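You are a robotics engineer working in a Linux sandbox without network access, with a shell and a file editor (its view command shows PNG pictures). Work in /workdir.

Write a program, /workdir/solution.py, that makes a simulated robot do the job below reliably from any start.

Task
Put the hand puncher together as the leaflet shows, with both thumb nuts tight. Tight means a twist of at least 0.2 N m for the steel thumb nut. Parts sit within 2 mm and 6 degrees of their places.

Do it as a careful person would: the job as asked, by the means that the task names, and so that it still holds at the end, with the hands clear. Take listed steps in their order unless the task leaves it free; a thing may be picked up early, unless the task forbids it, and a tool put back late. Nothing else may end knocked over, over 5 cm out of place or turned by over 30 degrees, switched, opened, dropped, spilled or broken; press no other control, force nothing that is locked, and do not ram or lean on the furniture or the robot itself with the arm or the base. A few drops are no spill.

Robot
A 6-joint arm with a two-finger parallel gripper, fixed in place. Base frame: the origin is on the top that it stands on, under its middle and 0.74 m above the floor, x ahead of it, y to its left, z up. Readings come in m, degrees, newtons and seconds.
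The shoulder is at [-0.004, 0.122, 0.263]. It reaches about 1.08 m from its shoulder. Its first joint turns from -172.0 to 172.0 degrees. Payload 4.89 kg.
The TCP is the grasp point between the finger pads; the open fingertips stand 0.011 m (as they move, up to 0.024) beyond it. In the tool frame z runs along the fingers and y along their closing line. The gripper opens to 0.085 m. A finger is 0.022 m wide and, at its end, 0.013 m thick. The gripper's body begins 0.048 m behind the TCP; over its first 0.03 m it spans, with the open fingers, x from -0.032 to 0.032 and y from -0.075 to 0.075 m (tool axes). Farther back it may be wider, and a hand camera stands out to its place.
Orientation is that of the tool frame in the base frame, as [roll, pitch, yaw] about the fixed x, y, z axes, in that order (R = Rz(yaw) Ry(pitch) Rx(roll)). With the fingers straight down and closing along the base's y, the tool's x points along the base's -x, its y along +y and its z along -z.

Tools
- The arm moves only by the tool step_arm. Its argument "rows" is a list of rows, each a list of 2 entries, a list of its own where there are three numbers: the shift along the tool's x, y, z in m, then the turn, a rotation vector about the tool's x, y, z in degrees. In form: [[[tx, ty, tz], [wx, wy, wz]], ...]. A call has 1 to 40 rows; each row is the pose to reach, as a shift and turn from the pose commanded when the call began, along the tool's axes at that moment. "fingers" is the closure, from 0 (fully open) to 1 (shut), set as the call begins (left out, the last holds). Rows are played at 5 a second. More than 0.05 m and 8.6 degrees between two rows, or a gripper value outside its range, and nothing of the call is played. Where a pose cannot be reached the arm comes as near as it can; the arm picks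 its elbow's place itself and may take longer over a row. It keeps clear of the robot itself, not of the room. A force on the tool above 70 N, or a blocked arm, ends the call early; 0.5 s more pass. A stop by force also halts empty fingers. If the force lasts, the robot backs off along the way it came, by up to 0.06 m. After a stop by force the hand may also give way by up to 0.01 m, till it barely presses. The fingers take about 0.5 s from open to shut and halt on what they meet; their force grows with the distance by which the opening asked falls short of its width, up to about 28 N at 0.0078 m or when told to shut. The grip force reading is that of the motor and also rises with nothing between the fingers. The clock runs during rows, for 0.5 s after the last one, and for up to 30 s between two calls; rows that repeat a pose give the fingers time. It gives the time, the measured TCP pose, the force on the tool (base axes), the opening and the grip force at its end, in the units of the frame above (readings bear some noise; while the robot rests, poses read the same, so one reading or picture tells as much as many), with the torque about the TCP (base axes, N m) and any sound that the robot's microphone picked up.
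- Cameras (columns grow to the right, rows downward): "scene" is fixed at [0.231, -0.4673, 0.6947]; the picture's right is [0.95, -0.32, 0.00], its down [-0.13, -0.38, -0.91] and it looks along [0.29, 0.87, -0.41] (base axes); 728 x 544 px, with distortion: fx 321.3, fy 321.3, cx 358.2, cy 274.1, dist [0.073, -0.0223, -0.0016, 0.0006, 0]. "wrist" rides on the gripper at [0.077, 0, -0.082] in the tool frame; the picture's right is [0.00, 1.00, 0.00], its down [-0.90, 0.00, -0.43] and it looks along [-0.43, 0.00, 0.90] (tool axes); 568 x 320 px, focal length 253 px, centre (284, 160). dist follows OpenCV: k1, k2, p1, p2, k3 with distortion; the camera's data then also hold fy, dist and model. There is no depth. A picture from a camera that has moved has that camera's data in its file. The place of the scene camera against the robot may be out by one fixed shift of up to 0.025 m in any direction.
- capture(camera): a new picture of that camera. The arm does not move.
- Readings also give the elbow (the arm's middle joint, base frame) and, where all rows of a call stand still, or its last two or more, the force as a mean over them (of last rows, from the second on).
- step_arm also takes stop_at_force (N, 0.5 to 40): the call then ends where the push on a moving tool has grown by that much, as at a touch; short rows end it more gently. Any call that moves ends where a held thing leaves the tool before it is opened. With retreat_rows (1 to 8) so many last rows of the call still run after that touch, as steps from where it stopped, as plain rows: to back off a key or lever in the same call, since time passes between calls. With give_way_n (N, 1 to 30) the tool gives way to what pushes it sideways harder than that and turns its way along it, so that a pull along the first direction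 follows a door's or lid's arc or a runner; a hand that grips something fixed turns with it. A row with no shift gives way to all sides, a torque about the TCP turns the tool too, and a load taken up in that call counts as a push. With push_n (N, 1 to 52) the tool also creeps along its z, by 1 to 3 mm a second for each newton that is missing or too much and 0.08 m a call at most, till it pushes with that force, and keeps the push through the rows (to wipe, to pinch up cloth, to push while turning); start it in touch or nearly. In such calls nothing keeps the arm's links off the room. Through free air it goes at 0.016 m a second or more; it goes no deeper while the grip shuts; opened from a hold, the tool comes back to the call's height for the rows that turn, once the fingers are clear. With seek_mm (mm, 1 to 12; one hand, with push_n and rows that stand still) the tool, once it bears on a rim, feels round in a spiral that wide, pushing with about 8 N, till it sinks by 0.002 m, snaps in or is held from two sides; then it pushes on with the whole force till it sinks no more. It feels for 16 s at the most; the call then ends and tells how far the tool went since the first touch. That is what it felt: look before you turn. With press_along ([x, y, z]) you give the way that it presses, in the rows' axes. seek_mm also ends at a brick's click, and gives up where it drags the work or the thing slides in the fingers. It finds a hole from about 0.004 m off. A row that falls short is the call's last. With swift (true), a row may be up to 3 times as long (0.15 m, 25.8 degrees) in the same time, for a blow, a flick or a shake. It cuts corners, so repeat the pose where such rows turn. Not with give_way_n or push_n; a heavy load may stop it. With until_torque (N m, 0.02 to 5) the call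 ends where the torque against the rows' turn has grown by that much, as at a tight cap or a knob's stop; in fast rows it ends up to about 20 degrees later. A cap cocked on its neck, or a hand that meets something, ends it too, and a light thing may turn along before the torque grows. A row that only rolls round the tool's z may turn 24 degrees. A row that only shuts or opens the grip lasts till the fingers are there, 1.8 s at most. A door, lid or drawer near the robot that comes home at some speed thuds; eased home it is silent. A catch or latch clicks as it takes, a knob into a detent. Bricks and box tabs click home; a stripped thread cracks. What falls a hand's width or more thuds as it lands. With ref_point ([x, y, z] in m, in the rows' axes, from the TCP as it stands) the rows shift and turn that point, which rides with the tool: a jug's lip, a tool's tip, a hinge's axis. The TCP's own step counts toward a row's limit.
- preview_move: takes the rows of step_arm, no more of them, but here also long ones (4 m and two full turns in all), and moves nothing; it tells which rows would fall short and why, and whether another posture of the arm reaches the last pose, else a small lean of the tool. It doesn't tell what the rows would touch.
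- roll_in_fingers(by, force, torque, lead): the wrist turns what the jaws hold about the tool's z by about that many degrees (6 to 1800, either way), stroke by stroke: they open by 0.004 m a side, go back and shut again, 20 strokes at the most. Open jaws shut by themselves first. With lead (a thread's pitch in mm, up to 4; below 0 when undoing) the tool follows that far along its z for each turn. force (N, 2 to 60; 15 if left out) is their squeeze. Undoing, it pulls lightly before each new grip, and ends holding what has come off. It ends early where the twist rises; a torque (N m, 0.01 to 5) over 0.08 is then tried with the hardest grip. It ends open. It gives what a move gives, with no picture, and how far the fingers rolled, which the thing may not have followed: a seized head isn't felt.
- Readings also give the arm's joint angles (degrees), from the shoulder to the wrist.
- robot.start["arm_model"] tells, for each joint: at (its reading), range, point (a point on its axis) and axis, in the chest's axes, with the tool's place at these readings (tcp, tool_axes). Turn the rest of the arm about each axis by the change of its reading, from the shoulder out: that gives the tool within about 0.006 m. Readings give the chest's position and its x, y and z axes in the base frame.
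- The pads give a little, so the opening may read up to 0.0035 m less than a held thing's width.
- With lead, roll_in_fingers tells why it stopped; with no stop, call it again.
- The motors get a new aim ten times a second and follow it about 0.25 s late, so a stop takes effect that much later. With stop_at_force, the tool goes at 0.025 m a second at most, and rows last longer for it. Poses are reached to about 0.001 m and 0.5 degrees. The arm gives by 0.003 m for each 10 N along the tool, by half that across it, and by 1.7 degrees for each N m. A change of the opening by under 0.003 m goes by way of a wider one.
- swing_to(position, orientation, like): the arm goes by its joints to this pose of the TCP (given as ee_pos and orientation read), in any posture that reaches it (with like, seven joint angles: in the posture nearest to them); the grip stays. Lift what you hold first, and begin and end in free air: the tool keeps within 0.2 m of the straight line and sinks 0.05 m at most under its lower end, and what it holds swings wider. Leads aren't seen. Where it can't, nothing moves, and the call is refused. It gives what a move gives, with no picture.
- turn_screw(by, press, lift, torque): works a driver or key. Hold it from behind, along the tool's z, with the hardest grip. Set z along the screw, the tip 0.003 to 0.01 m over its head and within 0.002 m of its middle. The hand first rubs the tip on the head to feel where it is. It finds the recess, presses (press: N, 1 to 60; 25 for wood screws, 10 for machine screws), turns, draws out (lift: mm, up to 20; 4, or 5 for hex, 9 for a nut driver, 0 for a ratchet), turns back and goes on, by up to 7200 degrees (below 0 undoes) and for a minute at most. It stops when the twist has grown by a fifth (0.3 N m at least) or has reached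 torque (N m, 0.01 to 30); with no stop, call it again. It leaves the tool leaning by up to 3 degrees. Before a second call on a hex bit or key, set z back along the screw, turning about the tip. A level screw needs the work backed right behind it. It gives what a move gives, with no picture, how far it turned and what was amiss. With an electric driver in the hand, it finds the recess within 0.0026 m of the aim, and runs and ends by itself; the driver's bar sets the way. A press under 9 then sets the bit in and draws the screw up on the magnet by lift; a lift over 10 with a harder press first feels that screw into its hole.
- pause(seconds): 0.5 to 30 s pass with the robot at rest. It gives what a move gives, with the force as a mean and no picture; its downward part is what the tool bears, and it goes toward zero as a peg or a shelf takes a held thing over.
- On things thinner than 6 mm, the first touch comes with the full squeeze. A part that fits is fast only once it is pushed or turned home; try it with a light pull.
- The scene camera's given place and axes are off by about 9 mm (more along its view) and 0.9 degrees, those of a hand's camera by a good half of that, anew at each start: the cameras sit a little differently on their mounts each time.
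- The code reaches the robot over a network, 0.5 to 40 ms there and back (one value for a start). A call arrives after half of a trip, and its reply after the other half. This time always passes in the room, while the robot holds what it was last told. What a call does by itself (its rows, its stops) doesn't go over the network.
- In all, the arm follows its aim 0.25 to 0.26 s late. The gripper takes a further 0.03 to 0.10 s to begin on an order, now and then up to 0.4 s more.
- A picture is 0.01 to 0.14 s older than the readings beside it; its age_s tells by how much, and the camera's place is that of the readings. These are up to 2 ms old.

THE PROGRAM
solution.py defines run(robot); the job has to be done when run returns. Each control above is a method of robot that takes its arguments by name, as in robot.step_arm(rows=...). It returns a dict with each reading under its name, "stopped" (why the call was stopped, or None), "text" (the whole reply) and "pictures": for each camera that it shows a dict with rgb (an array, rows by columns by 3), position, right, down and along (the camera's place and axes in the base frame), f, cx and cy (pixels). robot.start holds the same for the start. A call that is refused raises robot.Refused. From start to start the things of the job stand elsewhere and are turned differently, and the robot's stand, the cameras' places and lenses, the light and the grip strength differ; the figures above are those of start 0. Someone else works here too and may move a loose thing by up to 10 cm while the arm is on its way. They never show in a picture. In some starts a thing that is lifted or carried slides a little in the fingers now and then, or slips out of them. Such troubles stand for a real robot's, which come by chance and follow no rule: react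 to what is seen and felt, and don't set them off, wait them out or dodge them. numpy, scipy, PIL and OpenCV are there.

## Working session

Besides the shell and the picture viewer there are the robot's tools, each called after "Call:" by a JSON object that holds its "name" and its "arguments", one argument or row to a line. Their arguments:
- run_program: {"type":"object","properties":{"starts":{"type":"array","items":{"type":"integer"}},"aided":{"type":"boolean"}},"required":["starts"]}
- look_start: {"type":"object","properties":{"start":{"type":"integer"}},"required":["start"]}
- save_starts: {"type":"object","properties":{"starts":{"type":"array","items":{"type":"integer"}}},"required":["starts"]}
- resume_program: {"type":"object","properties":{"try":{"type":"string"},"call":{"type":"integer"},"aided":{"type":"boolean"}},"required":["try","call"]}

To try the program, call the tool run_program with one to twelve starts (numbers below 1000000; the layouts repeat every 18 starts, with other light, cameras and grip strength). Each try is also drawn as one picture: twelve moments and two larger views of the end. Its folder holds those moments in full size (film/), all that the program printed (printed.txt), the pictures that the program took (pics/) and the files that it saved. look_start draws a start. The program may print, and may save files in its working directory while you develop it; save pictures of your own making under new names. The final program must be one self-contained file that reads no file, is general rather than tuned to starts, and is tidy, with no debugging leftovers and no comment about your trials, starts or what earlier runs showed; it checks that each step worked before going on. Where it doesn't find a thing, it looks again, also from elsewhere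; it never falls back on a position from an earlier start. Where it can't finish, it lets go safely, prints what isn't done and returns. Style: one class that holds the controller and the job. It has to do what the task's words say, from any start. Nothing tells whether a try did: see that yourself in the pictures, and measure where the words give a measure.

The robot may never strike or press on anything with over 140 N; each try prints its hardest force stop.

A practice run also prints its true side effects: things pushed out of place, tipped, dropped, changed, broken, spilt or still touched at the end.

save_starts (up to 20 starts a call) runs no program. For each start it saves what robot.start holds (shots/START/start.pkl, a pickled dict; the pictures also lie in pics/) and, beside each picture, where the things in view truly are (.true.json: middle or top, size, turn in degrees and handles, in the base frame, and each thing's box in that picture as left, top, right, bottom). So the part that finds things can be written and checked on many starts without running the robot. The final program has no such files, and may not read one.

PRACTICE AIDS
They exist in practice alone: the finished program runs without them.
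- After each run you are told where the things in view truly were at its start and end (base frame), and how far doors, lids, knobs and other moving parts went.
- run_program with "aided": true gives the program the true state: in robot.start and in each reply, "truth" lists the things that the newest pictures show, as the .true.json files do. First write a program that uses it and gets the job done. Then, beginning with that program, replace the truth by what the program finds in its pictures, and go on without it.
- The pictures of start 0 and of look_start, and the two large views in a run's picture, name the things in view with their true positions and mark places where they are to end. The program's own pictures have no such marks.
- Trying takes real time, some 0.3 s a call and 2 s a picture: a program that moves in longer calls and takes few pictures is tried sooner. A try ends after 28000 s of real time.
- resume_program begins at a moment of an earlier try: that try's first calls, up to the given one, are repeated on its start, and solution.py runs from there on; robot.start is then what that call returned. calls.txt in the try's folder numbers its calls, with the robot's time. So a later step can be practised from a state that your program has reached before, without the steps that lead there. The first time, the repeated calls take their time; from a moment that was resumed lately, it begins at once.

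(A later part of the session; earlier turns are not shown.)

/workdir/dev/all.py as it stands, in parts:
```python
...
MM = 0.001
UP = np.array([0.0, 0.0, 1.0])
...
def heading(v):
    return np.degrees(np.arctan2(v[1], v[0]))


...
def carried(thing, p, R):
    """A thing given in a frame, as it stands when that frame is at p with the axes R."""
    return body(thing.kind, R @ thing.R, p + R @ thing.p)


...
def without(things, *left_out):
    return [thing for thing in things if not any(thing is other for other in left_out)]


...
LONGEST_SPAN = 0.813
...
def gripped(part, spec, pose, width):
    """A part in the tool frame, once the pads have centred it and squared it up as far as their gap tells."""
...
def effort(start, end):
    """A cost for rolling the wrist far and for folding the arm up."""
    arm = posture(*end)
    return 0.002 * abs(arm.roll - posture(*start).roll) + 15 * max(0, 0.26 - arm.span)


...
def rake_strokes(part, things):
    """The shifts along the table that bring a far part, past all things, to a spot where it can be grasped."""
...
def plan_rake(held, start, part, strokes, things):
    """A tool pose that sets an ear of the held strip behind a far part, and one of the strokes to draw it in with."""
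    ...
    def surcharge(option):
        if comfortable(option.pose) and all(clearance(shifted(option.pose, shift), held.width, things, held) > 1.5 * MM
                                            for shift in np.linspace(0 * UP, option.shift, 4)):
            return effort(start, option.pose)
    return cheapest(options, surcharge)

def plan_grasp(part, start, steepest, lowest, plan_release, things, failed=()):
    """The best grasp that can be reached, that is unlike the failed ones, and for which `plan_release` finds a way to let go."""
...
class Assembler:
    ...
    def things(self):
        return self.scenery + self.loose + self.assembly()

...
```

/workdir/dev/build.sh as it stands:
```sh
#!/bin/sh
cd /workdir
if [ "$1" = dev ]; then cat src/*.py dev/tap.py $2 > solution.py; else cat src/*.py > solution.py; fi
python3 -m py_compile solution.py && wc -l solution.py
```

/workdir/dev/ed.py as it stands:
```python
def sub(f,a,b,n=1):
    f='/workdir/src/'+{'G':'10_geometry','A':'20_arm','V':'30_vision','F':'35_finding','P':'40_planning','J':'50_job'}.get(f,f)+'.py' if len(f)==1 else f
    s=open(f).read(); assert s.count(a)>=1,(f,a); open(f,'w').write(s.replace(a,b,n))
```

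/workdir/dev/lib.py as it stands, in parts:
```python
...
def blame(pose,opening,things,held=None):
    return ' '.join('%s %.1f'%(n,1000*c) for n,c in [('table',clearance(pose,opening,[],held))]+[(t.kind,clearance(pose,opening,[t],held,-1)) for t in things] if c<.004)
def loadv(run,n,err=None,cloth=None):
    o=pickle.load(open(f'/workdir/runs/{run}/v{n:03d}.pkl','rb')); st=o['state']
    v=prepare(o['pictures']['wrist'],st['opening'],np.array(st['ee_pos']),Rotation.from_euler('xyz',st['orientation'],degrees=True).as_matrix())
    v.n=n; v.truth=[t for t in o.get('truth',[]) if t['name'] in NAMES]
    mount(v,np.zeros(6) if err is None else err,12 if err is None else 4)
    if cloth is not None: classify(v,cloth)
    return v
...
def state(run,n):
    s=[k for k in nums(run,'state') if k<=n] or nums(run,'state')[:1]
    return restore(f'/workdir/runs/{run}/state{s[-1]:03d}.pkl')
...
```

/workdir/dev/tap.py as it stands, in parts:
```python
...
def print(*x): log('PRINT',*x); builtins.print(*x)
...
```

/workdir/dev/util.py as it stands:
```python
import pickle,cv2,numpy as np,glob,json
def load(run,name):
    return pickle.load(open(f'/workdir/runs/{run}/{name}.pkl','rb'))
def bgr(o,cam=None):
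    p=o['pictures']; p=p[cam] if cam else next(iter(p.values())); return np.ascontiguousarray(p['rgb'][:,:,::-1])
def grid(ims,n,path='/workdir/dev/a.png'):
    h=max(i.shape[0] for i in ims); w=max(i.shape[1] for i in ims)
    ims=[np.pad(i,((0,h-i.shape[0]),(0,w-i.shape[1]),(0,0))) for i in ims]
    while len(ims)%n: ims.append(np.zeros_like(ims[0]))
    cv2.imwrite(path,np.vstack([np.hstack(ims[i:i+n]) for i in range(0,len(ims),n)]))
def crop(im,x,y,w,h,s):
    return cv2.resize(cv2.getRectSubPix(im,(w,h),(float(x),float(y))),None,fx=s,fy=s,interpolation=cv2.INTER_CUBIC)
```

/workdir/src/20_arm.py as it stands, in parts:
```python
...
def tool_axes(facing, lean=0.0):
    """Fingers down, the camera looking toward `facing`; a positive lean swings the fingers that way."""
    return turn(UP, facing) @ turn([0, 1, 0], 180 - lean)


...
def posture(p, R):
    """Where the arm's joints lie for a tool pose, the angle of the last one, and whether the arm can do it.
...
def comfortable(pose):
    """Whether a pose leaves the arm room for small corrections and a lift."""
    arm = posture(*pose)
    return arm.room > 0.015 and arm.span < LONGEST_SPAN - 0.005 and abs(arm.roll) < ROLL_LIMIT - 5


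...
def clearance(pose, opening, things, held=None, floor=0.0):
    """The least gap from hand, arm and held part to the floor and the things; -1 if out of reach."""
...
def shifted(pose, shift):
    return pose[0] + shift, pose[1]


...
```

```bash
cd /workdir/dev; cat > t64.py <<'E'
from lib import *
for r in (1.0,1.04,1.06,1.08,1.09,1.1,1.11,1.12,1.13):
    out=[]
    for lean in (25,32,37,42,45,48):
        spot=np.array([r,0,0]); best=None
        for slew in (0,-12,12):
            R=tool_axes(slew,lean); pose=spot+.009*UP-.012*R[:,2],R
            if comfortable(pose): best=(slew,round(clearance(pose,.036,[])*1000,1)); break
        out.append(best)
    print(r,out)
ims=[cv2.imread('c_%s.png'%r)[60:560,250:760] for r in '031_start135 028_start108 029_start120 029_start121'.split()]
cv2.imwrite('a.png',np.vstack([np.hstack(ims[:2]),np.hstack(ims[2:])]))
E
python3 t64.py
```

```text
1.0 [(0, np.float64(-5.5)), (0, np.float64(-6.0)), (0, np.float64(-6.3)), (0, np.float64(-6.4)), (0, np.float64(-6.5)), (0, np.float64(-8.6))]
1.04 [(0, np.float64(-5.5)), (0, np.float64(-6.0)), (0, np.float64(-6.3)), (0, np.float64(-6.4)), (0, np.float64(-6.5)), (0, np.float64(-8.6))]
1.06 [(0, np.float64(-5.5)), (0, np.float64(-6.0)), (0, np.float64(-6.3)), (0, np.float64(-6.4)), (0, np.float64(-6.5)), (0, np.float64(-8.6))]
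1.08 [None, (0, np.float64(-6.0)), (0, np.float64(-6.3)), (0, np.float64(-6.4)), (0, np.float64(-6.5)), (0, np.float64(-8.6))]
1.09 [None, (0, np.float64(-6.0)), (0, np.float64(-6.3)), (0, np.float64(-6.4)), (0, np.float64(-6.5)), (0, np.float64(-8.6))]
1.1 [None, None, (0, np.float64(-6.3)), (0, np.float64(-6.4)), (0, np.float64(-6.5)), (0, np.float64(-8.6))]
1.11 [None, None, None, (0, np.float64(-6.4)), (0, np.float64(-6.5)), (0, np.float64(-8.6))]
1.12 [None, None, None, None, None, None]
1.13 [None, None, None, None, None, None]
```

```bash
cd /workdir/dev; cat > /tmp/e.py <<'E'
from ed import sub
sub('P','pose = spot + 0.009 * UP - 0.012 * R[:, 2], R','pose = spot + 0.016 * UP - 0.014 * R[:, 2], R')
E
PYTHONPATH=. python3 /tmp/e.py; sed -i 's/pose=spot+.009\*UP-.012/pose=spot+.016*UP-.014/' t64.py; python3 t64.py
(timeout 550 python3 t63.py 031_start135 028_start108 > /tmp/a.txt 2>&1 & timeout 550 python3 t63.py 029_start120 029_start121 > /tmp/b.txt 2>&1; wait); cat /tmp/a.txt /tmp/b.txt;  python3 t64.py >/dev/null
```

```text
1.0 [(0, np.float64(3.3)), (0, np.float64(2.7)), (0, np.float64(2.3)), (0, np.float64(2.1)), (0, np.float64(2.0)), (0, np.float64(-0.3))]
1.04 [(0, np.float64(3.3)), (0, np.float64(2.7)), (0, np.float64(2.3)), (0, np.float64(2.1)), (0, np.float64(2.0)), (0, np.float64(-0.3))]
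1.06 [(0, np.float64(3.3)), (0, np.float64(2.7)), (0, np.float64(2.3)), (0, np.float64(2.1)), (0, np.float64(2.0)), (0, np.float64(-0.3))]
1.08 [None, (0, np.float64(2.7)), (0, np.float64(2.3)), (0, np.float64(2.1)), (0, np.float64(2.0)), (0, np.float64(-0.3))]
1.09 [None, (0, np.float64(2.7)), (0, np.float64(2.3)), (0, np.float64(2.1)), (0, np.float64(2.0)), (0, np.float64(-0.3))]
1.1 [None, None, (0, np.float64(2.3)), (0, np.float64(2.1)), (0, np.float64(2.0)), (0, np.float64(-0.3))]
1.11 [None, None, None, (0, np.float64(2.1)), (0, np.float64(2.0)), (0, np.float64(-0.3))]
1.12 [None, None, None, None, None, (0, np.float64(-0.3))]
1.13 [None, None, None, None, None, None]
031_start135 [ 904.67  -622.126    0.   ] r1.10 noplan 12s
031_start135 Counter({'R': 12, 'G': 4, 'noplan': 1})
028_start108 Counter({'R': 14, 'G': 8})
029_start120 Counter({'R': 12, 'G': 6})
029_start121 Counter({'R': 11, 'G': 8})
```

View /workdir/dev/a.png

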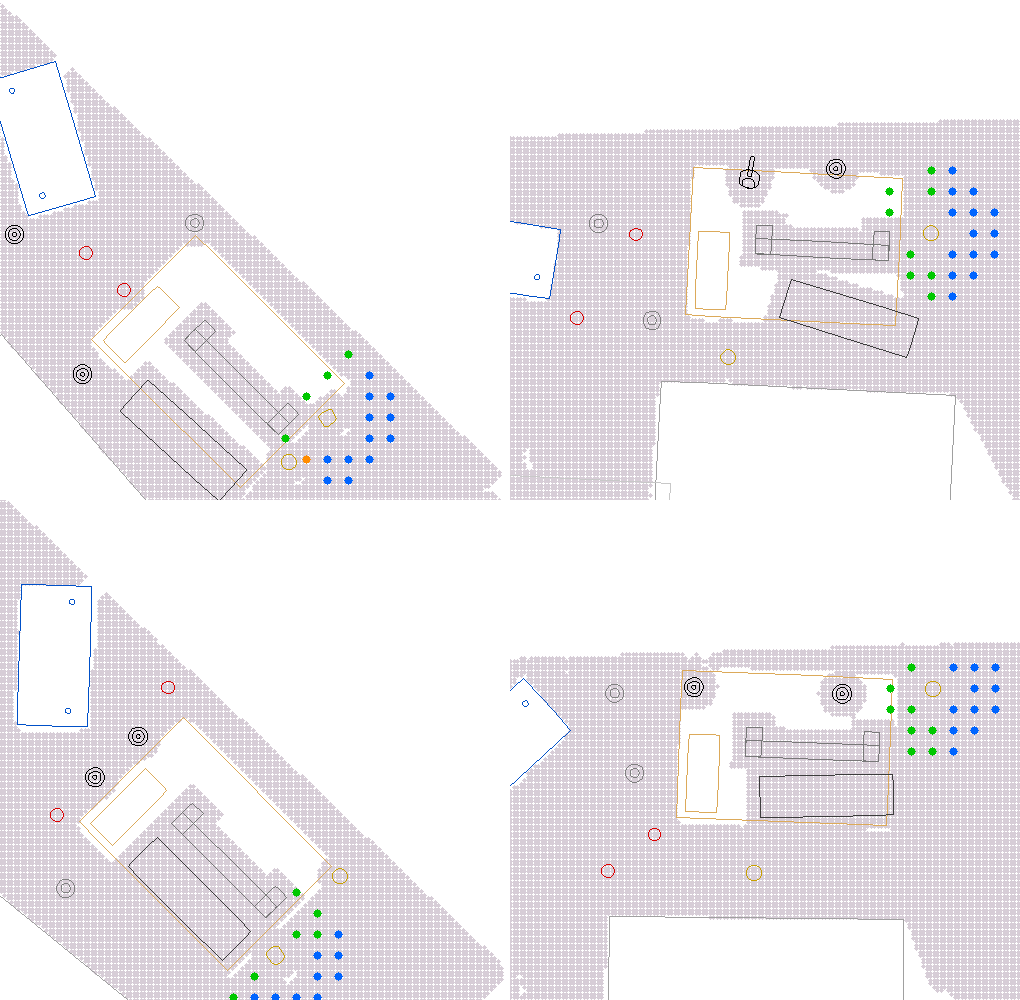

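```bash
cd /workdir; dev/build.sh dev; sed -n 80,96p runs/031_start135/calls.txt | cut -c1-150
```

```text
1864 solution.py
80 179.3 s step_arm
81 180.8 s step_arm
82 182.3 s step_arm
83 185.1 s step_arm
84 185.1 s capture
85 186.2 s step_arm
86 188.4 s step_arm
87 189.5 s step_arm
88 195.9 s step_arm
89 195.9 s capture
90 198.5 s step_arm
91 198.5 s capture
92 201.1 s step_arm
93 201.1 s capture
94 205.3 s step_arm
95 205.3 s capture
96 208.6 s step_arm
```

Call:
{"name": "resume_program", "arguments": {
  "try": "031_start135",
  "call": 92,
  "aided": true
}}

```text
start 135: the program ran to its end; ended at 1596 s after 499 calls; force stops 0; side effects: none; picture: runs/033_start135/film.png
truly, at the start (base frame, m): hand punch base middle [0.526, -0.163, 0.027], turned 106.0 degrees; stop strip middle [0.811, -0.504, 0.016], turned 135.0 degrees; guide bar middle [0.729, -0.594, 0.014], turned -42.0 degrees; punch die middle [0.879, -0.626, 0.009], turned -162.0 degrees; rubber spring middle [0.589, -0.326, 0.01], turned -49.0 degrees; punch pin middle [0.585, -0.499, 0.024], turned 5.0 degrees; punch die middle [0.938, -0.563, 0.011], turned -139.0 degrees; rubber spring middle [0.643, -0.38, 0.01], turned 112.0 degrees; punch pin middle [0.487, -0.299, 0.024], turned -31.0 degrees; steel thumb nut middle [0.745, -0.284, 0.008], turned -43.0 degrees; steel thumb nut middle [0.416, -0.369, 0.008], turned 9.0 degrees; punch parts board middle [0.778, -0.481, 0.021], turned 135.0 degrees
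truly, at the end (base frame, m): hand punch base middle [0.525, -0.163, 0.027], turned 106.0 degrees; stop strip middle [0.513, -0.166, 0.024], turned 106.0 degrees; guide bar middle [0.522, -0.164, 0.038], turned 106.0 degrees; rubber spring middle [0.548, -0.192, 0.052], turned -39.0 degrees; punch pin middle [0.53, -0.126, 0.056], turned 31.0 degrees; rubber spring middle [0.531, -0.126, 0.052], turned 118.0 degrees; punch pin middle [0.548, -0.191, 0.056], turned -26.0 degrees; steel thumb nut middle [0.482, -0.094, 0.052], turned -145.0 degrees; steel thumb nut middle [0.525, -0.244, 0.052], turned -16.0 degrees
Setback: the fingers did not close on the die.
The hand puncher is assembled and both nuts are tight.
```

```bash
cd /workdir; head -60 runs/033_start135/log.txt | cut -c1-200
```

```text
#8 212s overview base t0/0 d[2.3 2.9 -0.1] y1.0, board 0.79 t0 at [ 780.82 -473.36   20.5 ], leaflet 0.85 t0 at [ 541.12 -653.23  132.5 ] cpu1
#16 230s calibrate_camera [ -2.45   0.7  -11.62] [ 0.04 -0.21  0.16] base t0/0 d[0.3 -0.4 -0.1] y0.4 cpu0
#31 250s survey board 0.81 t0/0 d[0.3 0.2 -0.5] y0.3, leaflet 0.79 t0/0 d[0.6 -4.9 -0.5] y0.1, strip 0.90 t0/0 d[0.5 -0.1 -0.5] y0.0, bar 0.77 t12/12 d[-0.3 -0.1 1.1] y-0.1, spring 0.87 t0/0 d[0.5 -0.
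#35 278s inspect !!die 0.69 t0/180 d[-0.8 0.0 6.5] r0.58 cpu1
#35 278s choose_grasp direct True lean 0 slant 0 open 36 cost 0.02 cpu0
#42 290s PRINT Setback: the fingers did not close on the die.
#51 304s overview base t0/0 d[0.7 0.1 -0.1] y0.6, board 0.79 t0/0 d[0.7 0.4 -0.5] y0.4, leaflet 0.83 t0/0 d[1.4 -4.0 -0.5] y0.1 cpu1
#55 312s locate_base support 0.90 base t0/0 d[0.2 -0.9 -0.1] y0.4 cpu0
#55 312s seated None | support 0.47 colour 0.00 !!die t0/180 d[-19.1 65.1 -1.9] off [-0.18  0.14 -1.8 ] cpu0
#59 317s locate_base support 0.94 base t0/0 d[0.0 -0.8 -0.1] y0.4 cpu0
#59 317s seated ok | support 0.85 colour 0.76 !!die t0/180 d[-0.0 -0.2 -0.8] off [-0.12 -0.1  -0.66] cpu0
#87 351s survey board 0.82 t0/0 d[-0.1 -0.0 -0.5] y0.2, !!leaflet 0.76 t0/0 d[0.6 -5.2 -0.5] y0.2, strip 0.90 t0/0 d[0.6 -0.1 -0.5] y0.1, bar 0.77 t11/12 d[-0.5 -0.2 0.7] y0.0, spring 0.89 t0/0 d[-0.0
#91 385s inspect die 0.73 t0/0 d[0.1 0.8 -0.5] r1.10 cpu1
#91 385s choose_grasp None cpu1
#97 395s inspect strip 0.88 t0/0 d[0.5 0.2 -0.5] y0.2 r0.96 cpu1
#105 438s see_held [-1.79  0.09  0.71] [-0.35 -0.04 -0.6 ] model: strip t0/0 d[-1.6 0.8 -0.5] y-0.9 open 22.1 cpu0
#105 438s pick support 0.83 open 22.1 cpu0
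#105 438s     route 13 50 86 87 75 66 62 63 68 78 89 78 42 30
#109 454s set_down at [ 614.63 -286.14   -0.13] tilt 0 low -0.2 cpu0
#115 466s inspect die 0.81 t0/0 d[-0.2 -0.2 -0.5] r1.10 cpu1
#115 466s choose_grasp None cpu1
#121 480s inspect strip 0.90 t0/0 d[0.1 -0.6 -0.5] y0.5 r0.68 cpu1
#130 526s see_held [ 0.13 -0.11 -0.01] [ 0.1  -0.06  0.28] model: strip t0/0 d[-0.1 -0.1 -0.3] y1.0 open 22.1 cpu0
#130 526s pick support 0.86 open 22.1 cpu0
#130 526s     route 5 45 85 86 73 63 59 60 65 75 87 86 54 30
#135 543s set_down at [ 585.93 -385.86    0.03] tilt 0 low 0.0 cpu0
#140 554s inspect die 0.83 t0/0 d[-0.2 0.1 -0.5] r1.10 cpu1
#140 554s choose_grasp None cpu1
#146 565s inspect strip 0.90 t0/0 d[-0.8 -0.3 -0.5] y0.3 r0.70 cpu1
#154 586s see_held [ 0.11 -0.11 -0.12] [-0.09 -0.1  -0.01] model: strip t0/0 d[0.1 -0.1 -0.3] y0.3 open 22.2 cpu0
#154 586s pick support 0.78 open 22.2 cpu0
#154 586s     route 3 30 41 41 32
#158 597s set_down at [ 584.71 -384.22    0.37] tilt 0 low 0.2 cpu0
#163 608s inspect die 0.83 t0/0 d[-0.4 -0.1 -0.5] r1.10 cpu1
#163 608s choose_grasp None cpu1
#169 619s inspect strip 0.90 t0/0 d[-0.6 -0.2 -0.5] y-0.2 r0.70 cpu1
#177 641s see_held [ 0.09  0.11 -0.15] [ 0.07 -0.04  0.22] model: strip t0/0 d[-0.8 -0.1 -0.4] y0.1 open 22.2 cpu0
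#177 641s pick support 0.86 open 22.2 cpu0
#177 641s     route 5 42 70 69 68 66 65 65 65 66 67 69 71 54
#181 659s     route 14 46 70 69 67 65 65 65 65 67 68 70 60 33
#186 675s set_down at [ 584.6  -384.55    0.18] tilt 0 low -0.0 cpu0
#191 684s inspect die 0.86 t0/0 d[-0.2 -0.8 -0.5] r1.07 cpu1
#191 684s choose_grasp direct False lean 30 slant 30 open 36 cost 1.57 cpu1
#200 703s see_held [-0.73  0.01 -0.6 ] [ 0.01  2.54 -0.01] model: die t0/0 d[0.1 -0.2 -0.4] open 22.0 cpu0
#200 703s pick support 0.53 open 22.0 cpu0
#200 703s     route 2 9 20 20 20 20 20 21 20 21 21 20 11 11 11 10
#205 721s set_down at [ 670.96 -250.49    0.08] tilt 0 low 0.8 cpu2
#210 730s inspect die 0.85 t0/0 d[-0.4 -0.9 -0.5] r0.72 cpu1
#210 730s choose_grasp direct True lean 0 slant 0 open 36 cost 0.03 cpu0
#218 743s see_held [ 0.5  -0.1  -1.36] [ 0.01  3.07 -0.  ] model: die t0/0 d[-0.6 -0.9 -0.5] open 21.9 cpu0
#218 743s pick support 0.72 open 21.9 cpu0
#218 743s     route 2 9 11 22 39 39 39 35
#221 750s see_held [-0.46 -0.01  0.52] [ 0.   -0.82  0.  ] model: die t0/0 d[-0.0 -1.1 -0.7] open 21.9 cpu0
#221 750s locate_base support 0.94 base t0/0 d[0.4 -0.8 -0.1] y0.3 cpu0
#224 758s lower_into True [-0.01  0.17 -0.39] cpu0
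#231 767s locate_base support 0.92 base t0/0 d[0.3 -0.3 -0.1] y0.4 cpu0
#231 767s seated ok | support 0.86 colour 0.75 !!die t0/0 d[0.2 -0.4 -14.9] off [0.11 0.04 0.23] cpu0
#237 778s inspect strip 0.89 t0/0 d[-0.2 -0.1 -0.5] y0.6 r0.70 cpu1
#237 778s choose_grasp direct True lean 0 slant 0 open 36 cost 0.45 cpu0
#245 790s see_held [-0.22 -0.13 -1.52] [-0.03 -1.1  -0.26] model: strip t0 at [ 585.59 -384.59    6.72] open 22.1 cpu0
```

```bash
cd /workdir/dev; cat > t65.py <<'E'
from lib import *
import time
run='033_start135'
for n in (97,121,146,169):
    a=state(run,n); part=[t for t in a.loose if t.kind=='die'][0]; strip=[t for t in a.loose if t.kind=='strip'][0]
    v=loadv(run,n,a.mount_error,a.cloth); a.pose=(v.tool_p,v.tool_R)
    others=without(a.things(),strip,part); strokes=rake_strokes(part,others); t=time.time()
    g=plan_grasp(strip,a.pose,180,2.5*MM,lambda held,start: plan_rake(held,start,part,strokes,others),others+[part])
    held=gripped(g.part,g.spec,g.pose,g.width); pl=plan_rake(held,g.pose,part,strokes,others)
    print(n,len(strokes),sorted({round(heading(s.way)) for s in strokes}),'%.1fs'%(time.time()-t),'cost %.2f'%g.cost,pl.shift,'span %.3f'%posture(*pl.pose).span,'low %.0f'%(1000*carried(held,*pl.pose).p[2]),[blame(shifted(pl.pose,s),held.width,others,held) for s in (0,pl.shift)])
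E
python3 t65.py
```

```text
97 29 [-179, -169, 81, 91, 101, 111, 121, 131, 141, 151, 161, 171] 30.2s cost 6.15 [ 0.009  0.058 -0.   ] span 0.805 low 11 ['board 2.0', 'board 2.0']
121 29 [-179, -169, 81, 91, 101, 111, 121, 131, 141, 151, 161, 171] 28.4s cost 3.40 [-0.02   0.033 -0.   ] span 0.808 low 11 ['board 2.0', 'board 2.0']
146 28 [-179, -169, 81, 91, 101, 111, 121, 131, 141, 151, 161, 171] 8.1s cost 1.90 [-0.02   0.033 -0.   ] span 0.807 low 11 ['board 2.0', 'board 2.0']
169 29 [-179, -169, 81, 91, 101, 111, 121, 131, 141, 151, 161, 171] 9.2s cost 1.89 [-0.02   0.033 -0.   ] span 0.807 low 11 ['board 2.0', 'board 2.0']
```

```bash
cd /workdir/dev; cat > /tmp/e.py <<'E'
from ed import sub
sub('P','''        if comfortable(option.pose) and all(clearance(shifted(option.pose, shift), held.width, things, held) > 1.5 * MM
                                            for shift in np.linspace(0 * UP, option.shift, 4)):
            return effort(start, option.pose)
''','''        if all(clearance(shifted(option.pose, t * option.shift), held.width, things, held) > MM for t in np.linspace(0, 1, 4)):
            return effort(start, option.pose) + 400 * max(posture(*option.pose).span - LONGEST_SPAN + 0.01, 0)
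''')
E
PYTHONPATH=. python3 /tmp/e.py; python3 t65.py
```

```text
97 29 [-179, -169, 81, 91, 101, 111, 121, 131, 141, 151, 161, 171] 34.4s cost 6.28 [ 0.009  0.058 -0.   ] span 0.799 low 11 ['board 2.0', 'board 2.0']
121 29 [-179, -169, 81, 91, 101, 111, 121, 131, 141, 151, 161, 171] 29.4s cost 3.32 [-0.02   0.033 -0.   ] span 0.799 low 11 ['board 2.0', 'board 2.0']
146 28 [-179, -169, 81, 91, 101, 111, 121, 131, 141, 151, 161, 171] 9.5s cost 1.99 [-0.02   0.033 -0.   ] span 0.799 low 11 ['board 2.0', 'board 2.0']
169 29 [-179, -169, 81, 91, 101, 111, 121, 131, 141, 151, 161, 171] 10.9s cost 1.99 [-0.02   0.033 -0.   ] span 0.799 low 11 ['board 2.0', 'board 2.0']
```

```bash
cd /workdir; dev/build.sh dev
```

```text
1863 solution.py
```

Call:
{"name": "run_program", "arguments": {
  "starts": [140,141,142,143,144,145,146,147,148,149,150,151],
  "aided": true
}}

```text
start 140: the program ran to its end; ended at 1456 s after 560 calls; force stops 0; side effects: none; picture: runs/034_start140/film.png
truly, at the start (base frame, m): hand punch base middle [0.545, 0.132, 0.027], turned -155.0 degrees; stop strip middle [1.061, 0.194, 0.014], turned 166.0 degrees; guide bar middle [0.93, 0.039, 0.016], turned 180.0 degrees; punch die middle [0.717, 0.19, 0.011], turned -92.0 degrees; punch pin middle [0.842, -0.029, 0.024], turned 173.0 degrees; punch die middle [0.763, -0.017, 0.009], turned -5.0 degrees; rubber spring middle [0.597, 0.014, 0.01], turned -158.0 degrees; punch pin middle [0.639, 0.015, 0.024], turned -92.0 degrees; steel thumb nut middle [0.892, 0.224, 0.009], turned -97.0 degrees; steel thumb nut middle [0.813, 0.173, 0.017], turned -55.0 degrees
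truly, at the end (base frame, m): hand punch base middle [0.545, 0.132, 0.027], turned -155.0 degrees; stop strip middle [0.549, 0.12, 0.024], turned -155.0 degrees; guide bar middle [0.547, 0.129, 0.038], turned -155.0 degrees; rubber spring middle [0.508, 0.131, 0.052], turned 14.0 degrees; punch pin middle [0.508, 0.131, 0.056], turned 178.0 degrees; rubber spring middle [0.57, 0.159, 0.052], turned -135.0 degrees; punch pin middle [0.57, 0.159, 0.056], turned -66.0 degrees; steel thumb nut middle [0.483, 0.079, 0.052], turned -139.0 degrees; steel thumb nut middle [0.625, 0.145, 0.052], turned -77.0 degrees
truly, parts that move: plate cleaner flip lid turns from 0 (shut) to 140 (open) degrees: 125 at the start, 125 to 125 on the way, 125 at the end
Setback: the strip does not go into its place.
The hand puncher is assembled and both nuts are tight.

start 141: the program ran to its end; ended at 1039 s after 364 calls; force stops 0; side effects: none; picture: runs/034_start141/film.png
truly, at the start (base frame, m): hand punch base middle [0.616, 0.027, 0.027], turned -93.0 degrees; stop strip middle [1.091, 0.145, 0.012], turned -150.0 degrees; guide bar middle [0.93, -0.011, 0.016], turned 180.0 degrees; punch die middle [0.974, -0.096, 0.009], turned -154.0 degrees; rubber spring middle [0.703, 0.162, 0.01], turned -71.0 degrees; punch pin middle [0.926, 0.123, 0.033], turned 86.0 degrees; punch die middle [0.823, 0.046, 0.018], turned -1.0 degrees; rubber spring middle [0.7, 0.081, 0.01], turned -136.0 degrees; punch pin middle [0.525, 0.036, 0.024], turned 109.0 degrees; steel thumb nut middle [0.787, 0.18, 0.008], turned 20.0 degrees; steel thumb nut middle [0.701, 0.021, 0.008], turned -178.0 degrees
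truly, at the end (base frame, m): hand punch base middle [0.613, 0.027, 0.027], turned -93.0 degrees; stop strip middle [0.626, 0.026, 0.024], turned -93.0 degrees; guide bar middle [0.617, 0.028, 0.038], turned -93.0 degrees; rubber spring middle [0.596, -0.005, 0.052], turned -82.0 degrees; punch pin middle [0.597, -0.005, 0.056], turned 73.0 degrees; rubber spring middle [0.6, 0.062, 0.052], turned -129.0 degrees; punch pin middle [0.6, 0.062, 0.056], turned 116.0 degrees; steel thumb nut middle [0.631, -0.052, 0.052], turned -26.0 degrees; steel thumb nut middle [0.639, 0.104, 0.052], turned -17.0 degrees
truly, parts that move: plate cleaner flip lid turns from 0 (shut) to 140 (open) degrees: 125 at the start, 125 to 125 on the way, 125 at the end
The hand puncher is assembled and both nuts are tight.

start 142: the program ran to its end; ended at 1452 s after 553 calls; force stops 0; side effects: none; picture: runs/034_start142/film.png
truly, at the start (base frame, m): hand punch base middle [0.597, -0.198, 0.027], turned 24.0 degrees; stop strip middle [0.907, -0.499, 0.016], turned 136.0 degrees; guide bar middle [0.88, -0.625, 0.016], turned 165.0 degrees; punch die middle [0.8, -0.369, 0.018], turned 123.0 degrees; rubber spring middle [0.722, -0.242, 0.01], turned 177.0 degrees; punch pin middle [0.742, -0.446, 0.035], turned 136.0 degrees; punch die middle [0.782, -0.469, 0.018], turned -129.0 degrees; rubber spring middle [0.728, -0.551, 0.01], turned -48.0 degrees; punch pin middle [0.615, -0.465, 0.024], turned 42.0 degrees; steel thumb nut middle [0.853, -0.32, 0.017], turned -95.0 degrees; steel thumb nut middle [0.68, -0.407, 0.008], turned -179.0 degrees; plate cleaner cap middle [0.269, -0.58, 0.231], turned 150.0 degrees; plate cleaner flip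 lid middle [0.254, -0.606, 0.254], turned to 125.0 degrees (shut 0.0, open 140.0); plate cleaner bottle middle [0.269, -0.58, 0.119], turned 150.0 degrees; leaflet middle [0.601, -0.688, 0.133], turned 125.0 degrees; large printing plate middle [0.155, -0.305, 0.0], turned 135.0 degrees
truly, at the end (base frame, m): hand punch base middle [0.596, -0.197, 0.027], turned 24.0 degrees; stop strip middle [0.592, -0.185, 0.024], turned 24.0 degrees; guide bar middle [0.594, -0.195, 0.038], turned 24.0 degrees; rubber spring middle [0.57, -0.224, 0.052], turned 161.0 degrees; punch pin middle [0.633, -0.197, 0.056], turned 140.0 degrees; rubber spring middle [0.632, -0.197, 0.052], turned -23.0 degrees; punch pin middle [0.571, -0.224, 0.056], turned 47.0 degrees; steel thumb nut middle [0.658, -0.145, 0.052], turned -128.0 degrees; steel thumb nut middle [0.516, -0.208, 0.052], turned 157.0 degrees
truly, parts that move: plate cleaner flip lid turns from 0 (shut) to 140 (open) degrees: 125 at the start, 125 to 125 on the way, 125 at the end
Setback: the die is no longer in the fingers.
Setback: the bar is no longer in the fingers.
Setback: the nut is not where it was.
The hand puncher is assembled and both nuts are tight.

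start 143: the program ran to its end; ended at 1218 s after 449 calls; force stops 0; side effects: none; picture: runs/034_start143/film.png
truly, at the start (base frame, m): hand punch base middle [0.501, 0.112, 0.027], turned 130.0 degrees; stop strip middle [1.074, 0.167, 0.013], turned 42.0 degrees; guide bar middle [0.93, 0.039, 0.016], turned 180.0 degrees; punch die middle [0.9, -0.033, 0.009], turned 97.0 degrees; rubber spring middle [0.799, 0.168, 0.019], turned -75.0 degrees; punch pin middle [0.958, -0.054, 0.024], turned 45.0 degrees; punch die middle [0.616, -0.067, 0.009], turned -123.0 degrees; rubber spring middle [0.819, 0.228, 0.01], turned 2.0 degrees; punch pin middle [0.742, 0.14, 0.033], turned -25.0 degrees; steel thumb nut middle [0.668, 0.0, 0.008], turned 132.0 degrees; steel thumb nut middle [0.665, 0.198, 0.008], turned -26.0 degrees; plate cleaner cap middle [0.55, -0.37, 0.231], turned -165.0 degrees; plate cleaner flip lid middle [0.558, -0.399, 0.254], turned to 125.0 degrees (shut 0.0, open 140.0); plate cleaner bottle middle [0.55, -0.37, 0.119], turned -165.0 degrees; leaflet middle [0.861, -0.258, 0.133], turned -169.0 degrees
truly, at the end (base frame, m): hand punch base middle [0.498, 0.11, 0.027], turned 129.0 degrees; stop strip middle [0.489, 0.102, 0.024], turned 130.0 degrees; guide bar middle [0.496, 0.109, 0.038], turned 129.0 degrees; rubber spring middle [0.531, 0.094, 0.052], turned -87.0 degrees; punch pin middle [0.488, 0.146, 0.056], turned 54.0 degrees; rubber spring middle [0.488, 0.147, 0.052], turned -6.0 degrees; punch pin middle [0.531, 0.094, 0.056], turned -22.0 degrees; steel thumb nut middle [0.432, 0.157, 0.052], turned 65.0 degrees; steel thumb nut middle [0.53, 0.036, 0.052], turned -60.0 degrees
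truly, parts that move: plate cleaner flip lid turns from 0 (shut) to 140 (open) degrees: 125 at the start, 125 to 125 on the way, 125 at the end
Setback: the pin is no longer in the fingers.
The hand puncher is assembled and both nuts are tight.

start 144: the program ran to its end; ended at 1162 s after 423 calls; force stops 0; side effects: none; picture: runs/034_start144/film.png
truly, at the start (base frame, m): hand punch base middle [0.455, 0.092, 0.027], turned 171.0 degrees; stop strip middle [0.936, 0.107, 0.016], turned 177.0 degrees; guide bar middle [0.974, -0.001, 0.016], turned 162.0 degrees; punch die middle [0.801, -0.056, 0.009], turned -116.0 degrees; rubber spring middle [0.584, 0.0, 0.01], turned -10.0 degrees; punch pin middle [0.955, 0.212, 0.024], turned -128.0 degrees; punch die middle [1.091, 0.12, 0.009], turned -179.0 degrees; rubber spring middle [0.669, 0.119, 0.01], turned -77.0 degrees; punch pin middle [0.833, 0.209, 0.016], turned 176.0 degrees; steel thumb nut middle [0.692, -0.003, 0.008], turned 81.0 degrees; steel thumb nut middle [0.616, 0.134, 0.008], turned 78.0 degrees
truly, at the end (base frame, m): hand punch base middle [0.454, 0.093, 0.027], turned 170.0 degrees; stop strip middle [0.451, 0.08, 0.024], turned 170.0 degrees; guide bar middle [0.453, 0.09, 0.038], turned 170.0 degrees; punch die middle [0.49, 0.101, 0.02], turned -106.0 degrees; rubber spring middle [0.49, 0.101, 0.052], turned 5.0 degrees; punch pin middle [0.422, 0.113, 0.056], turned -137.0 degrees; punch die middle [0.423, 0.113, 0.02], turned -134.0 degrees; rubber spring middle [0.423, 0.113, 0.052], turned -87.0 degrees; punch pin middle [0.49, 0.101, 0.056], turned -169.0 degrees; steel thumb nut middle [0.373, 0.084, 0.052], turned 73.0 degrees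; steel thumb nut middle [0.527, 0.058, 0.052], turned -13.0 degrees
truly, parts that move: plate cleaner flip lid turns from 0 (shut) to 140 (open) degrees: 125 at the start, 125 to 125 on the way, 125 at the end
Setback: the pin is not where it was.
The hand puncher is assembled and both nuts are tight.

start 145: the program ran to its end; ended at 1058 s after 360 calls; force stops 0; side effects: none; picture: runs/034_start145/film.png
truly, at the start (base frame, m): hand punch base middle [0.49, 0.054, 0.027], turned 173.0 degrees; stop strip middle [0.997, 0.085, 0.015], turned -38.0 degrees; guide bar middle [0.934, -0.113, 0.014], turned 153.0 degrees; punch die middle [0.791, -0.079, 0.018], turned 62.0 degrees; rubber spring middle [0.78, -0.13, 0.01], turned 40.0 degrees; punch pin middle [0.527, -0.077, 0.024], turned 56.0 degrees; punch die middle [0.869, 0.126, 0.009], turned -144.0 degrees; rubber spring middle [0.612, -0.14, 0.01], turned 113.0 degrees; punch pin middle [0.65, -0.04, 0.014], turned -93.0 degrees; steel thumb nut middle [0.666, -0.105, 0.008], turned 69.0 degrees; steel thumb nut middle [0.793, 0.069, 0.017], turned -82.0 degrees; leaflet middle [0.793, -0.325, 0.133], turned -174.0 degrees; plate cleaner bottle middle [0.5, -0.47, 0.119], turned -165.0 degrees; punch parts board middle [0.84, 0.01, 0.021], turned -180.0 degrees
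truly, at the end (base frame, m): hand punch base middle [0.49, 0.055, 0.027], turned 172.0 degrees; stop strip middle [0.488, 0.042, 0.024], turned 172.0 degrees; guide bar middle [0.49, 0.053, 0.038], turned 172.0 degrees; rubber spring middle [0.458, 0.076, 0.052], turned 55.0 degrees; punch pin middle [0.526, 0.066, 0.056], turned 68.0 degrees; rubber spring middle [0.525, 0.066, 0.052], turned 127.0 degrees; punch pin middle [0.458, 0.075, 0.056], turned -134.0 degrees; steel thumb nut middle [0.564, 0.022, 0.052], turned 56.0 degrees; steel thumb nut middle [0.409, 0.045, 0.052], turned 41.0 degrees
truly, parts that move: plate cleaner flip lid turns from 0 (shut) to 140 (open) degrees: 125 at the start, 125 to 125 on the way, 125 at the end
The hand puncher is assembled and both nuts are tight.

start 146: the program ran to its end; ended at 1068 s after 374 calls; force stops 0; side effects: none; picture: runs/034_start146/film.png
truly, at the start (base frame, m): hand punch base middle [0.541, -0.181, 0.027], turned -40.0 degrees; stop strip middle [0.902, -0.59, 0.014], turned 135.0 degrees; guide bar middle [0.756, -0.559, 0.016], turned 135.0 degrees; punch die middle [0.744, -0.627, 0.009], turned -57.0 degrees; rubber spring middle [0.601, -0.418, 0.01], turned 167.0 degrees; punch pin middle [0.556, -0.448, 0.024], turned 158.0 degrees; punch die middle [0.646, -0.318, 0.009], turned 143.0 degrees; rubber spring middle [0.825, -0.489, 0.019], turned -92.0 degrees; punch pin middle [0.924, -0.497, 0.033], turned 89.0 degrees; steel thumb nut middle [0.584, -0.334, 0.008], turned 81.0 degrees; steel thumb nut middle [0.696, -0.242, 0.008], turned -34.0 degrees
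truly, at the end (base frame, m): hand punch base middle [0.539, -0.182, 0.027], turned -41.0 degrees; guide bar middle [0.541, -0.179, 0.038], turned -41.0 degrees; punch die middle [0.555, -0.215, 0.02], turned -58.0 degrees; rubber spring middle [0.503, -0.171, 0.052], turned -173.0 degrees; punch pin middle [0.504, -0.17, 0.056], turned 178.0 degrees; punch die middle [0.504, -0.171, 0.02], turned 142.0 degrees; rubber spring middle [0.554, -0.215, 0.052], turned -91.0 degrees; punch pin middle [0.555, -0.215, 0.056], turned 88.0 degrees; steel thumb nut middle [0.495, -0.114, 0.052], turned 73.0 degrees; steel thumb nut middle [0.612, -0.217, 0.052], turned -58.0 degrees
The hand puncher is assembled and both nuts are tight.

start 147: the program ran to its end; ended at 1046 s after 359 calls; force stops 0; side effects: none; picture: runs/034_start147/film.png
truly, at the start (base frame, m): hand punch base middle [0.445, 0.005, 0.027], turned -162.0 degrees; stop strip middle [0.93, 0.017, 0.016], turned 180.0 degrees; guide bar middle [0.965, -0.087, 0.016], turned 175.0 degrees; punch die middle [0.928, 0.065, 0.018], turned -64.0 degrees; rubber spring middle [0.739, 0.126, 0.01], turned -54.0 degrees; punch pin middle [0.906, 0.127, 0.024], turned 117.0 degrees; punch die middle [1.113, 0.048, 0.009], turned -151.0 degrees; rubber spring middle [0.64, 0.124, 0.01], turned -109.0 degrees; punch pin middle [0.636, -0.094, 0.024], turned -41.0 degrees; steel thumb nut middle [0.642, -0.006, 0.008], turned 168.0 degrees; steel thumb nut middle [0.762, -0.144, 0.008], turned -23.0 degrees; plate cleaner cap middle [0.55, -0.47, 0.231], turned -165.0 degrees; plate cleaner flip lid middle [0.558, -0.499, 0.254], turned to 125.0 degrees (shut 0.0, open 140.0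); large printing plate middle [0.276, -0.356, 0.0], turned -180.0 degrees; plate cleaner bottle middle [0.55, -0.47, 0.119], turned -165.0 degrees
truly, at the end (base frame, m): hand punch base middle [0.443, 0.007, 0.027], turned -162.0 degrees; guide bar middle [0.444, 0.003, 0.038], turned -162.0 degrees; punch die middle [0.471, 0.031, 0.02], turned -87.0 degrees; rubber spring middle [0.407, 0.009, 0.052], turned -76.0 degrees; punch pin middle [0.407, 0.009, 0.056], turned 95.0 degrees; punch die middle [0.407, 0.01, 0.02], turned -117.0 degrees; rubber spring middle [0.471, 0.03, 0.052], turned -128.0 degrees; punch pin middle [0.47, 0.031, 0.056], turned -42.0 degrees; steel thumb nut middle [0.524, 0.01, 0.052], turned 143.0 degrees; steel thumb nut middle [0.376, -0.039, 0.052], turned -52.0 degrees
truly, parts that move: plate cleaner flip lid turns from 0 (shut) to 140 (open) degrees: 125 at the start, 125 to 125 on the way, 125 at the end
The hand puncher is assembled and both nuts are tight.

start 148: the program ran to its end; ended at 1033 s after 336 calls; force stops 0; side effects: none; picture: runs/034_start148/film.png
truly, at the start (base frame, m): hand punch base middle [0.493, 0.013, 0.027], turned -94.0 degrees; stop strip middle [0.88, 0.004, 0.016], turned 178.0 degrees; guide bar middle [0.985, -0.078, 0.016], turned 178.0 degrees; punch die middle [0.765, -0.208, 0.009], turned 43.0 degrees; rubber spring middle [0.797, -0.053, 0.019], turned 84.0 degrees; punch pin middle [0.792, 0.061, 0.033], turned 130.0 degrees; punch die middle [0.676, 0.121, 0.009], turned 46.0 degrees; rubber spring middle [1.027, 0.075, 0.01], turned -103.0 degrees; punch pin middle [0.65, -0.052, 0.024], turned 14.0 degrees; steel thumb nut middle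 [0.797, -0.149, 0.008], turned 170.0 degrees; steel thumb nut middle [0.623, -0.118, 0.008], turned -34.0 degrees
truly, at the end (base frame, m): hand punch base middle [0.491, 0.014, 0.027], turned -94.0 degrees; stop strip middle [0.504, 0.012, 0.024], turned -94.0 degrees; guide bar middle [0.494, 0.014, 0.038], turned -93.0 degrees; rubber spring middle [0.478, 0.049, 0.052], turned 93.0 degrees; punch pin middle [0.474, -0.019, 0.056], turned 117.0 degrees; rubber spring middle [0.474, -0.019, 0.052], turned -78.0 degrees; punch pin middle [0.478, 0.049, 0.056], turned 20.0 degrees; steel thumb nut middle [0.508, -0.065, 0.052], turned 133.0 degrees; steel thumb nut middle [0.517, 0.09, 0.052], turned -28.0 degrees
truly, parts that move: plate cleaner flip lid turns from 0 (shut) to 140 (open) degrees: 125 at the start, 125 to 125 on the way, 125 at the end
The hand puncher is assembled and both nuts are tight.

start 149: the program ran to its end; ended at 1021 s after 348 calls; force stops 0; side effects: none; picture: runs/034_start149/film.png
truly, at the start (base frame, m): hand punch base middle [0.546, 0.025, 0.027], turned -90.0 degrees; stop strip middle [1.054, 0.066, 0.012], turned -173.0 degrees; guide bar middle [0.929, -0.125, 0.012], turned -9.0 degrees; punch die middle [0.804, -0.114, 0.009], turned 95.0 degrees; rubber spring middle [0.866, 0.051, 0.019], turned 155.0 degrees; punch pin middle [0.776, -0.04, 0.033], turned -70.0 degrees; punch die middle [0.971, 0.008, 0.018], turned 83.0 degrees; rubber spring middle [0.836, -0.021, 0.019], turned 111.0 degrees; punch pin middle [0.639, -0.077, 0.024], turned 161.0 degrees; steel thumb nut middle [0.793, 0.052, 0.017], turned 72.0 degrees; steel thumb nut middle [0.911, -0.031, 0.017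], turned 111.0 degrees
truly, at the end (base frame, m): hand punch base middle [0.543, 0.026, 0.027], turned -89.0 degrees; stop strip middle [0.555, 0.025, 0.024], turned -90.0 degrees; guide bar middle [0.546, 0.026, 0.038], turned -89.0 degrees; rubber spring middle [0.528, -0.009, 0.052], turned 145.0 degrees; punch pin middle [0.528, -0.009, 0.056], turned -79.0 degrees; rubber spring middle [0.527, 0.059, 0.052], turned 121.0 degrees; punch pin middle [0.527, 0.06, 0.056], turned 172.0 degrees; steel thumb nut middle [0.564, 0.104, 0.052], turned 62.0 degrees; steel thumb nut middle [0.566, -0.052, 0.052], turned 74.0 degrees
truly, parts that move: plate cleaner flip lid turns from 0 (shut) to 140 (open) degrees: 125 at the start, 125 to 125 on the way, 125 at the end
The hand puncher is assembled and both nuts are tight.

start 150: the program ran to its end; ended at 1017 s after 350 calls; force stops 0; side effects: none; picture: runs/034_start150/film.png
truly, at the start (base frame, m): hand punch base middle [0.486, -0.025, 0.027], turned 122.0 degrees; stop strip middle [0.953, 0.035, 0.016], turned -178.0 degrees; guide bar middle [0.955, -0.043, 0.016], turned -178.0 degrees; punch die middle [0.908, -0.14, 0.009], turned -157.0 degrees; rubber spring middle [0.724, 0.054, 0.01], turned -43.0 degrees; punch pin middle [0.7, 0.105, 0.024], turned 149.0 degrees; punch die middle [1.101, 0.108, 0.009], turned -56.0 degrees; rubber spring middle [0.61, 0.088, 0.01], turned -105.0 degrees; punch pin middle [0.768, -0.117, 0.024], turned -179.0 degrees; steel thumb nut middle [0.642, 0.041, 0.008], turned -143.0 degrees; steel thumb nut middle [0.853, -0.154, 0.008], turned -90.0 degrees; plate cleaner cap middle [0.55, -0.47, 0.231], turned -165.0 degrees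; plate cleaner flip lid middle [0.558, -0.499, 0.254], turned to 125.0 degrees (shut 0.0, open 140.0); large printing plate middle [0.276, -0.356, 0.0], turned -180.0 degrees; plate cleaner bottle middle [0.55, -0.47, 0.119], turned -165.0 degrees
truly, at the end (base frame, m): hand punch base middle [0.482, -0.025, 0.027], turned 120.0 degrees; stop strip middle [0.471, -0.031, 0.024], turned 121.0 degrees; guide bar middle [0.479, -0.026, 0.038], turned 120.0 degrees; rubber spring middle [0.478, 0.013, 0.052], turned -62.0 degrees; punch pin middle [0.512, -0.047, 0.056], turned 129.0 degrees; rubber spring middle [0.512, -0.047, 0.052], turned -124.0 degrees; punch pin middle [0.478, 0.013, 0.056], turned -178.0 degrees; steel thumb nut middle [0.502, -0.104, 0.052], turned 178.0 degrees; steel thumb nut middle [0.423, 0.031, 0.052], turned -162.0 degrees
truly, parts that move: plate cleaner flip lid turns from 0 (shut) to 140 (open) degrees: 125 at the start, 125 to 125 on the way, 125 at the end
The hand puncher is assembled and both nuts are tight.

start 151: the program ran to its end; ended at 1310 s after 441 calls; force stops 0; side effects: none; picture: runs/034_start151/film.png
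truly, at the start (base frame, m): hand punch base middle [0.484, 0.069, 0.027], turned 16.0 degrees; stop strip middle [0.986, -0.139, 0.007], turned -178.0 degrees; guide bar middle [0.936, -0.038, 0.016], turned 176.0 degrees; punch die middle [0.742, 0.058, 0.012], turned -110.0 degrees; rubber spring middle [0.912, 0.034, 0.019], turned -71.0 degrees; punch pin middle [0.662, -0.028, 0.024], turned -137.0 degrees; punch die middle [1.113, 0.061, 0.009], turned -83.0 degrees; rubber spring middle [0.591, -0.144, 0.01], turned 102.0 degrees; punch pin middle [0.54, -0.05, 0.024], turned -72.0 degrees; steel thumb nut middle [0.719, -0.044, 0.008], turned -156.0 degrees; steel thumb nut middle [0.834, -0.126, 0.008], turned 2.0 degrees
truly, at the end (base frame, m): hand punch base middle [0.482, 0.071, 0.027], turned 17.0 degrees; stop strip middle [0.479, 0.083, 0.025], turned 17.0 degrees; guide bar middle [0.481, 0.073, 0.038], turned 17.0 degrees; punch die middle [0.454, 0.047, 0.02], turned -106.0 degrees; rubber spring middle [0.519, 0.065, 0.052], turned -75.0 degrees; punch pin middle [0.519, 0.065, 0.056], turned -120.0 degrees; rubber spring middle [0.453, 0.045, 0.052], turned 122.0 degrees; punch pin middle [0.453, 0.046, 0.056], turned -56.0 degrees; steel thumb nut middle [0.401, 0.069, 0.052], turned 178.0 degrees; steel thumb nut middle [0.55, 0.114, 0.052], turned 10.0 degrees
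truly, parts that move: plate cleaner flip lid turns from 0 (shut) to 140 (open) degrees: 125 at the start, 125 to 125 on the way, 125 at the end
Setback: the nut is not between the fingers.
The hand puncher is assembled and both nuts are tight.
```

```bash
cd /workdir; python3 dev/sum.py 034 | grep -v survey | cut -c1-170; echo; grep -n "strip" runs/034_start140/log.txt | cut -c1-190 | head -70
```

```text
140 #211 452s PRINT Setback: the strip does not go into its place.
141 #40 100s pick support 0.37 open 21.1 cpu0
141 #186 inspect !!nut 0.74 t18/0 d[1.1 0.5 0.3]
142 #44 107s PRINT Setback: the die is no longer in the fingers.
142 #186 428s pick support 0.37 open 61.5 cpu0
142 #187 431s PRINT Setback: the bar is no longer in the fingers.
142 #292 645s PRINT Setback: the nut is not where it was.
142 #372 inspect !!nut 0.76 t14/0 d[1.5 -0.0 -0.6]
143 #313 965s PRINT Setback: the pin is no longer in the fingers.
144 #304 936s PRINT Setback: the pin is not where it was.
146 #217 590s pick support 0.44 open 26.9 cpu0
151 #219 627s PRINT Setback: the nut is not between the fingers.

3:#29 49s survey board 0.75 t0/0 d[-0.2 -0.5 -0.5] y-0.0, leaflet 0.85 t0/0 d[0.9 -1.9 -0.5] y-0.3, strip 0.81 t5/4 d[-0.5 -0.4 0.6] y-0.4, bar 0.84 t0/0 d[-0.3 -1.0 0.0] y-0.1, spring 0.85 
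31:#104 227s inspect strip 0.84 t4/4 d[-0.4 0.0 0.1] y-0.3 r1.08 cpu1
33:#111 245s see_held [-0.72 -0.02  0.42] [ 0.22 -0.41  0.32] model: strip t4/4 d[-0.3 0.5 0.2] y0.7 open 22.2 cpu0
37:#123 275s inspect strip 0.88 t0/0 d[0.1 0.0 -0.5] y-0.3 r0.70 cpu1
39:#131 290s see_held [ 0.09 -0.02  0.54] [ 0.01  0.52 -0.1 ] model: strip t0/0 d[0.4 -0.1 -0.3] y-0.5 open 22.1 cpu0
43:#142 313s inspect strip 0.87 t0/0 d[0.3 0.0 -0.5] y0.1 r0.70 cpu1
45:#150 328s see_held [ 0.1  -0.06 -1.12] [-0.01 -0.68 -0.15] model: strip t1/0 d[0.5 -0.2 -0.2] y0.0 open 21.9 cpu0
49:#161 351s inspect strip 0.87 t0/0 d[0.0 0.6 -0.5] y-0.1 r0.70 cpu1
51:#169 366s see_held [ 0.09 -0.03 -1.11] [-0.02 -0.47 -0.02] model: strip t0/0 d[-0.1 0.5 -0.3] y0.3 open 22.0 cpu0
55:#180 389s inspect strip 0.87 t0/0 d[-0.2 0.2 -0.5] y-0.4 r0.70 cpu1
57:#188 404s see_held [ 0.06 -0.07 -0.01] [-0.01  0.21 -0.23] model: strip t0/0 d[0.1 -0.0 -0.3] y-0.6 open 21.8 cpu0
61:#199 427s inspect strip 0.87 t0/0 d[0.1 -0.5 -0.5] y0.2 r0.70 cpu1
63:#207 441s see_held [ 0.06 -0.01 -0.19] [-0.01  0.02 -0.05] model: strip t0/0 d[-0.3 -0.5 -0.3] y0.3 open 22.3 cpu0
67:#211 452s PRINT Setback: the strip does not go into its place.
70:#224 474s seated None | support 0.09 colour 0.03 !!strip t1/0 d[-144.9 96.6 17.7] y114.6 off [0.67 0.21 0.25] cpu0
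75:#257 518s survey board 0.78 t0/0 d[-0.1 -0.1 -0.5] y-0.0, leaflet 0.84 t0/0 d[1.0 -1.6 -0.5] y-0.3, strip 0.83 t0/0 d[-0.4 1.0 -0.5] y-0.3, bar 0.84 t0/0 d[-0.3 -0.6 0.0] y-0.1, spring 0.
76:#263 552s inspect strip 0.90 t0/0 d[-0.2 0.4 -0.5] y-0.2 r0.70 cpu1
78:#271 565s see_held [-0.05 -0.1  -0.57] [-0.03  1.15 -0.03] model: strip t1/0 d[-0.3 0.4 -0.5] y-0.3 open 21.9 cpu0
82:#282 590s inspect strip 0.89 t0/0 d[0.5 0.3 -0.5] y0.0 r0.71 cpu1
84:#290 605s see_held [0.04 0.06 0.24] [0.04 0.55 0.02] model: strip t0/0 d[-0.2 0.4 -0.3] y-0.1 open 21.9 cpu0
87:#293 613s see_held [-0.55 -0.03 -1.4 ] [ 0.01 -1.   -0.1 ] model: strip t0/0 d[-0.3 0.3 0.4] y0.2 open 21.9 cpu0
92:#305 647s seated ok | support 0.90 colour 0.91 strip t1/0 d[-0.1 -0.1 0.1] y0.4 off [-0.85 -0.53  0.65] cpu0
```

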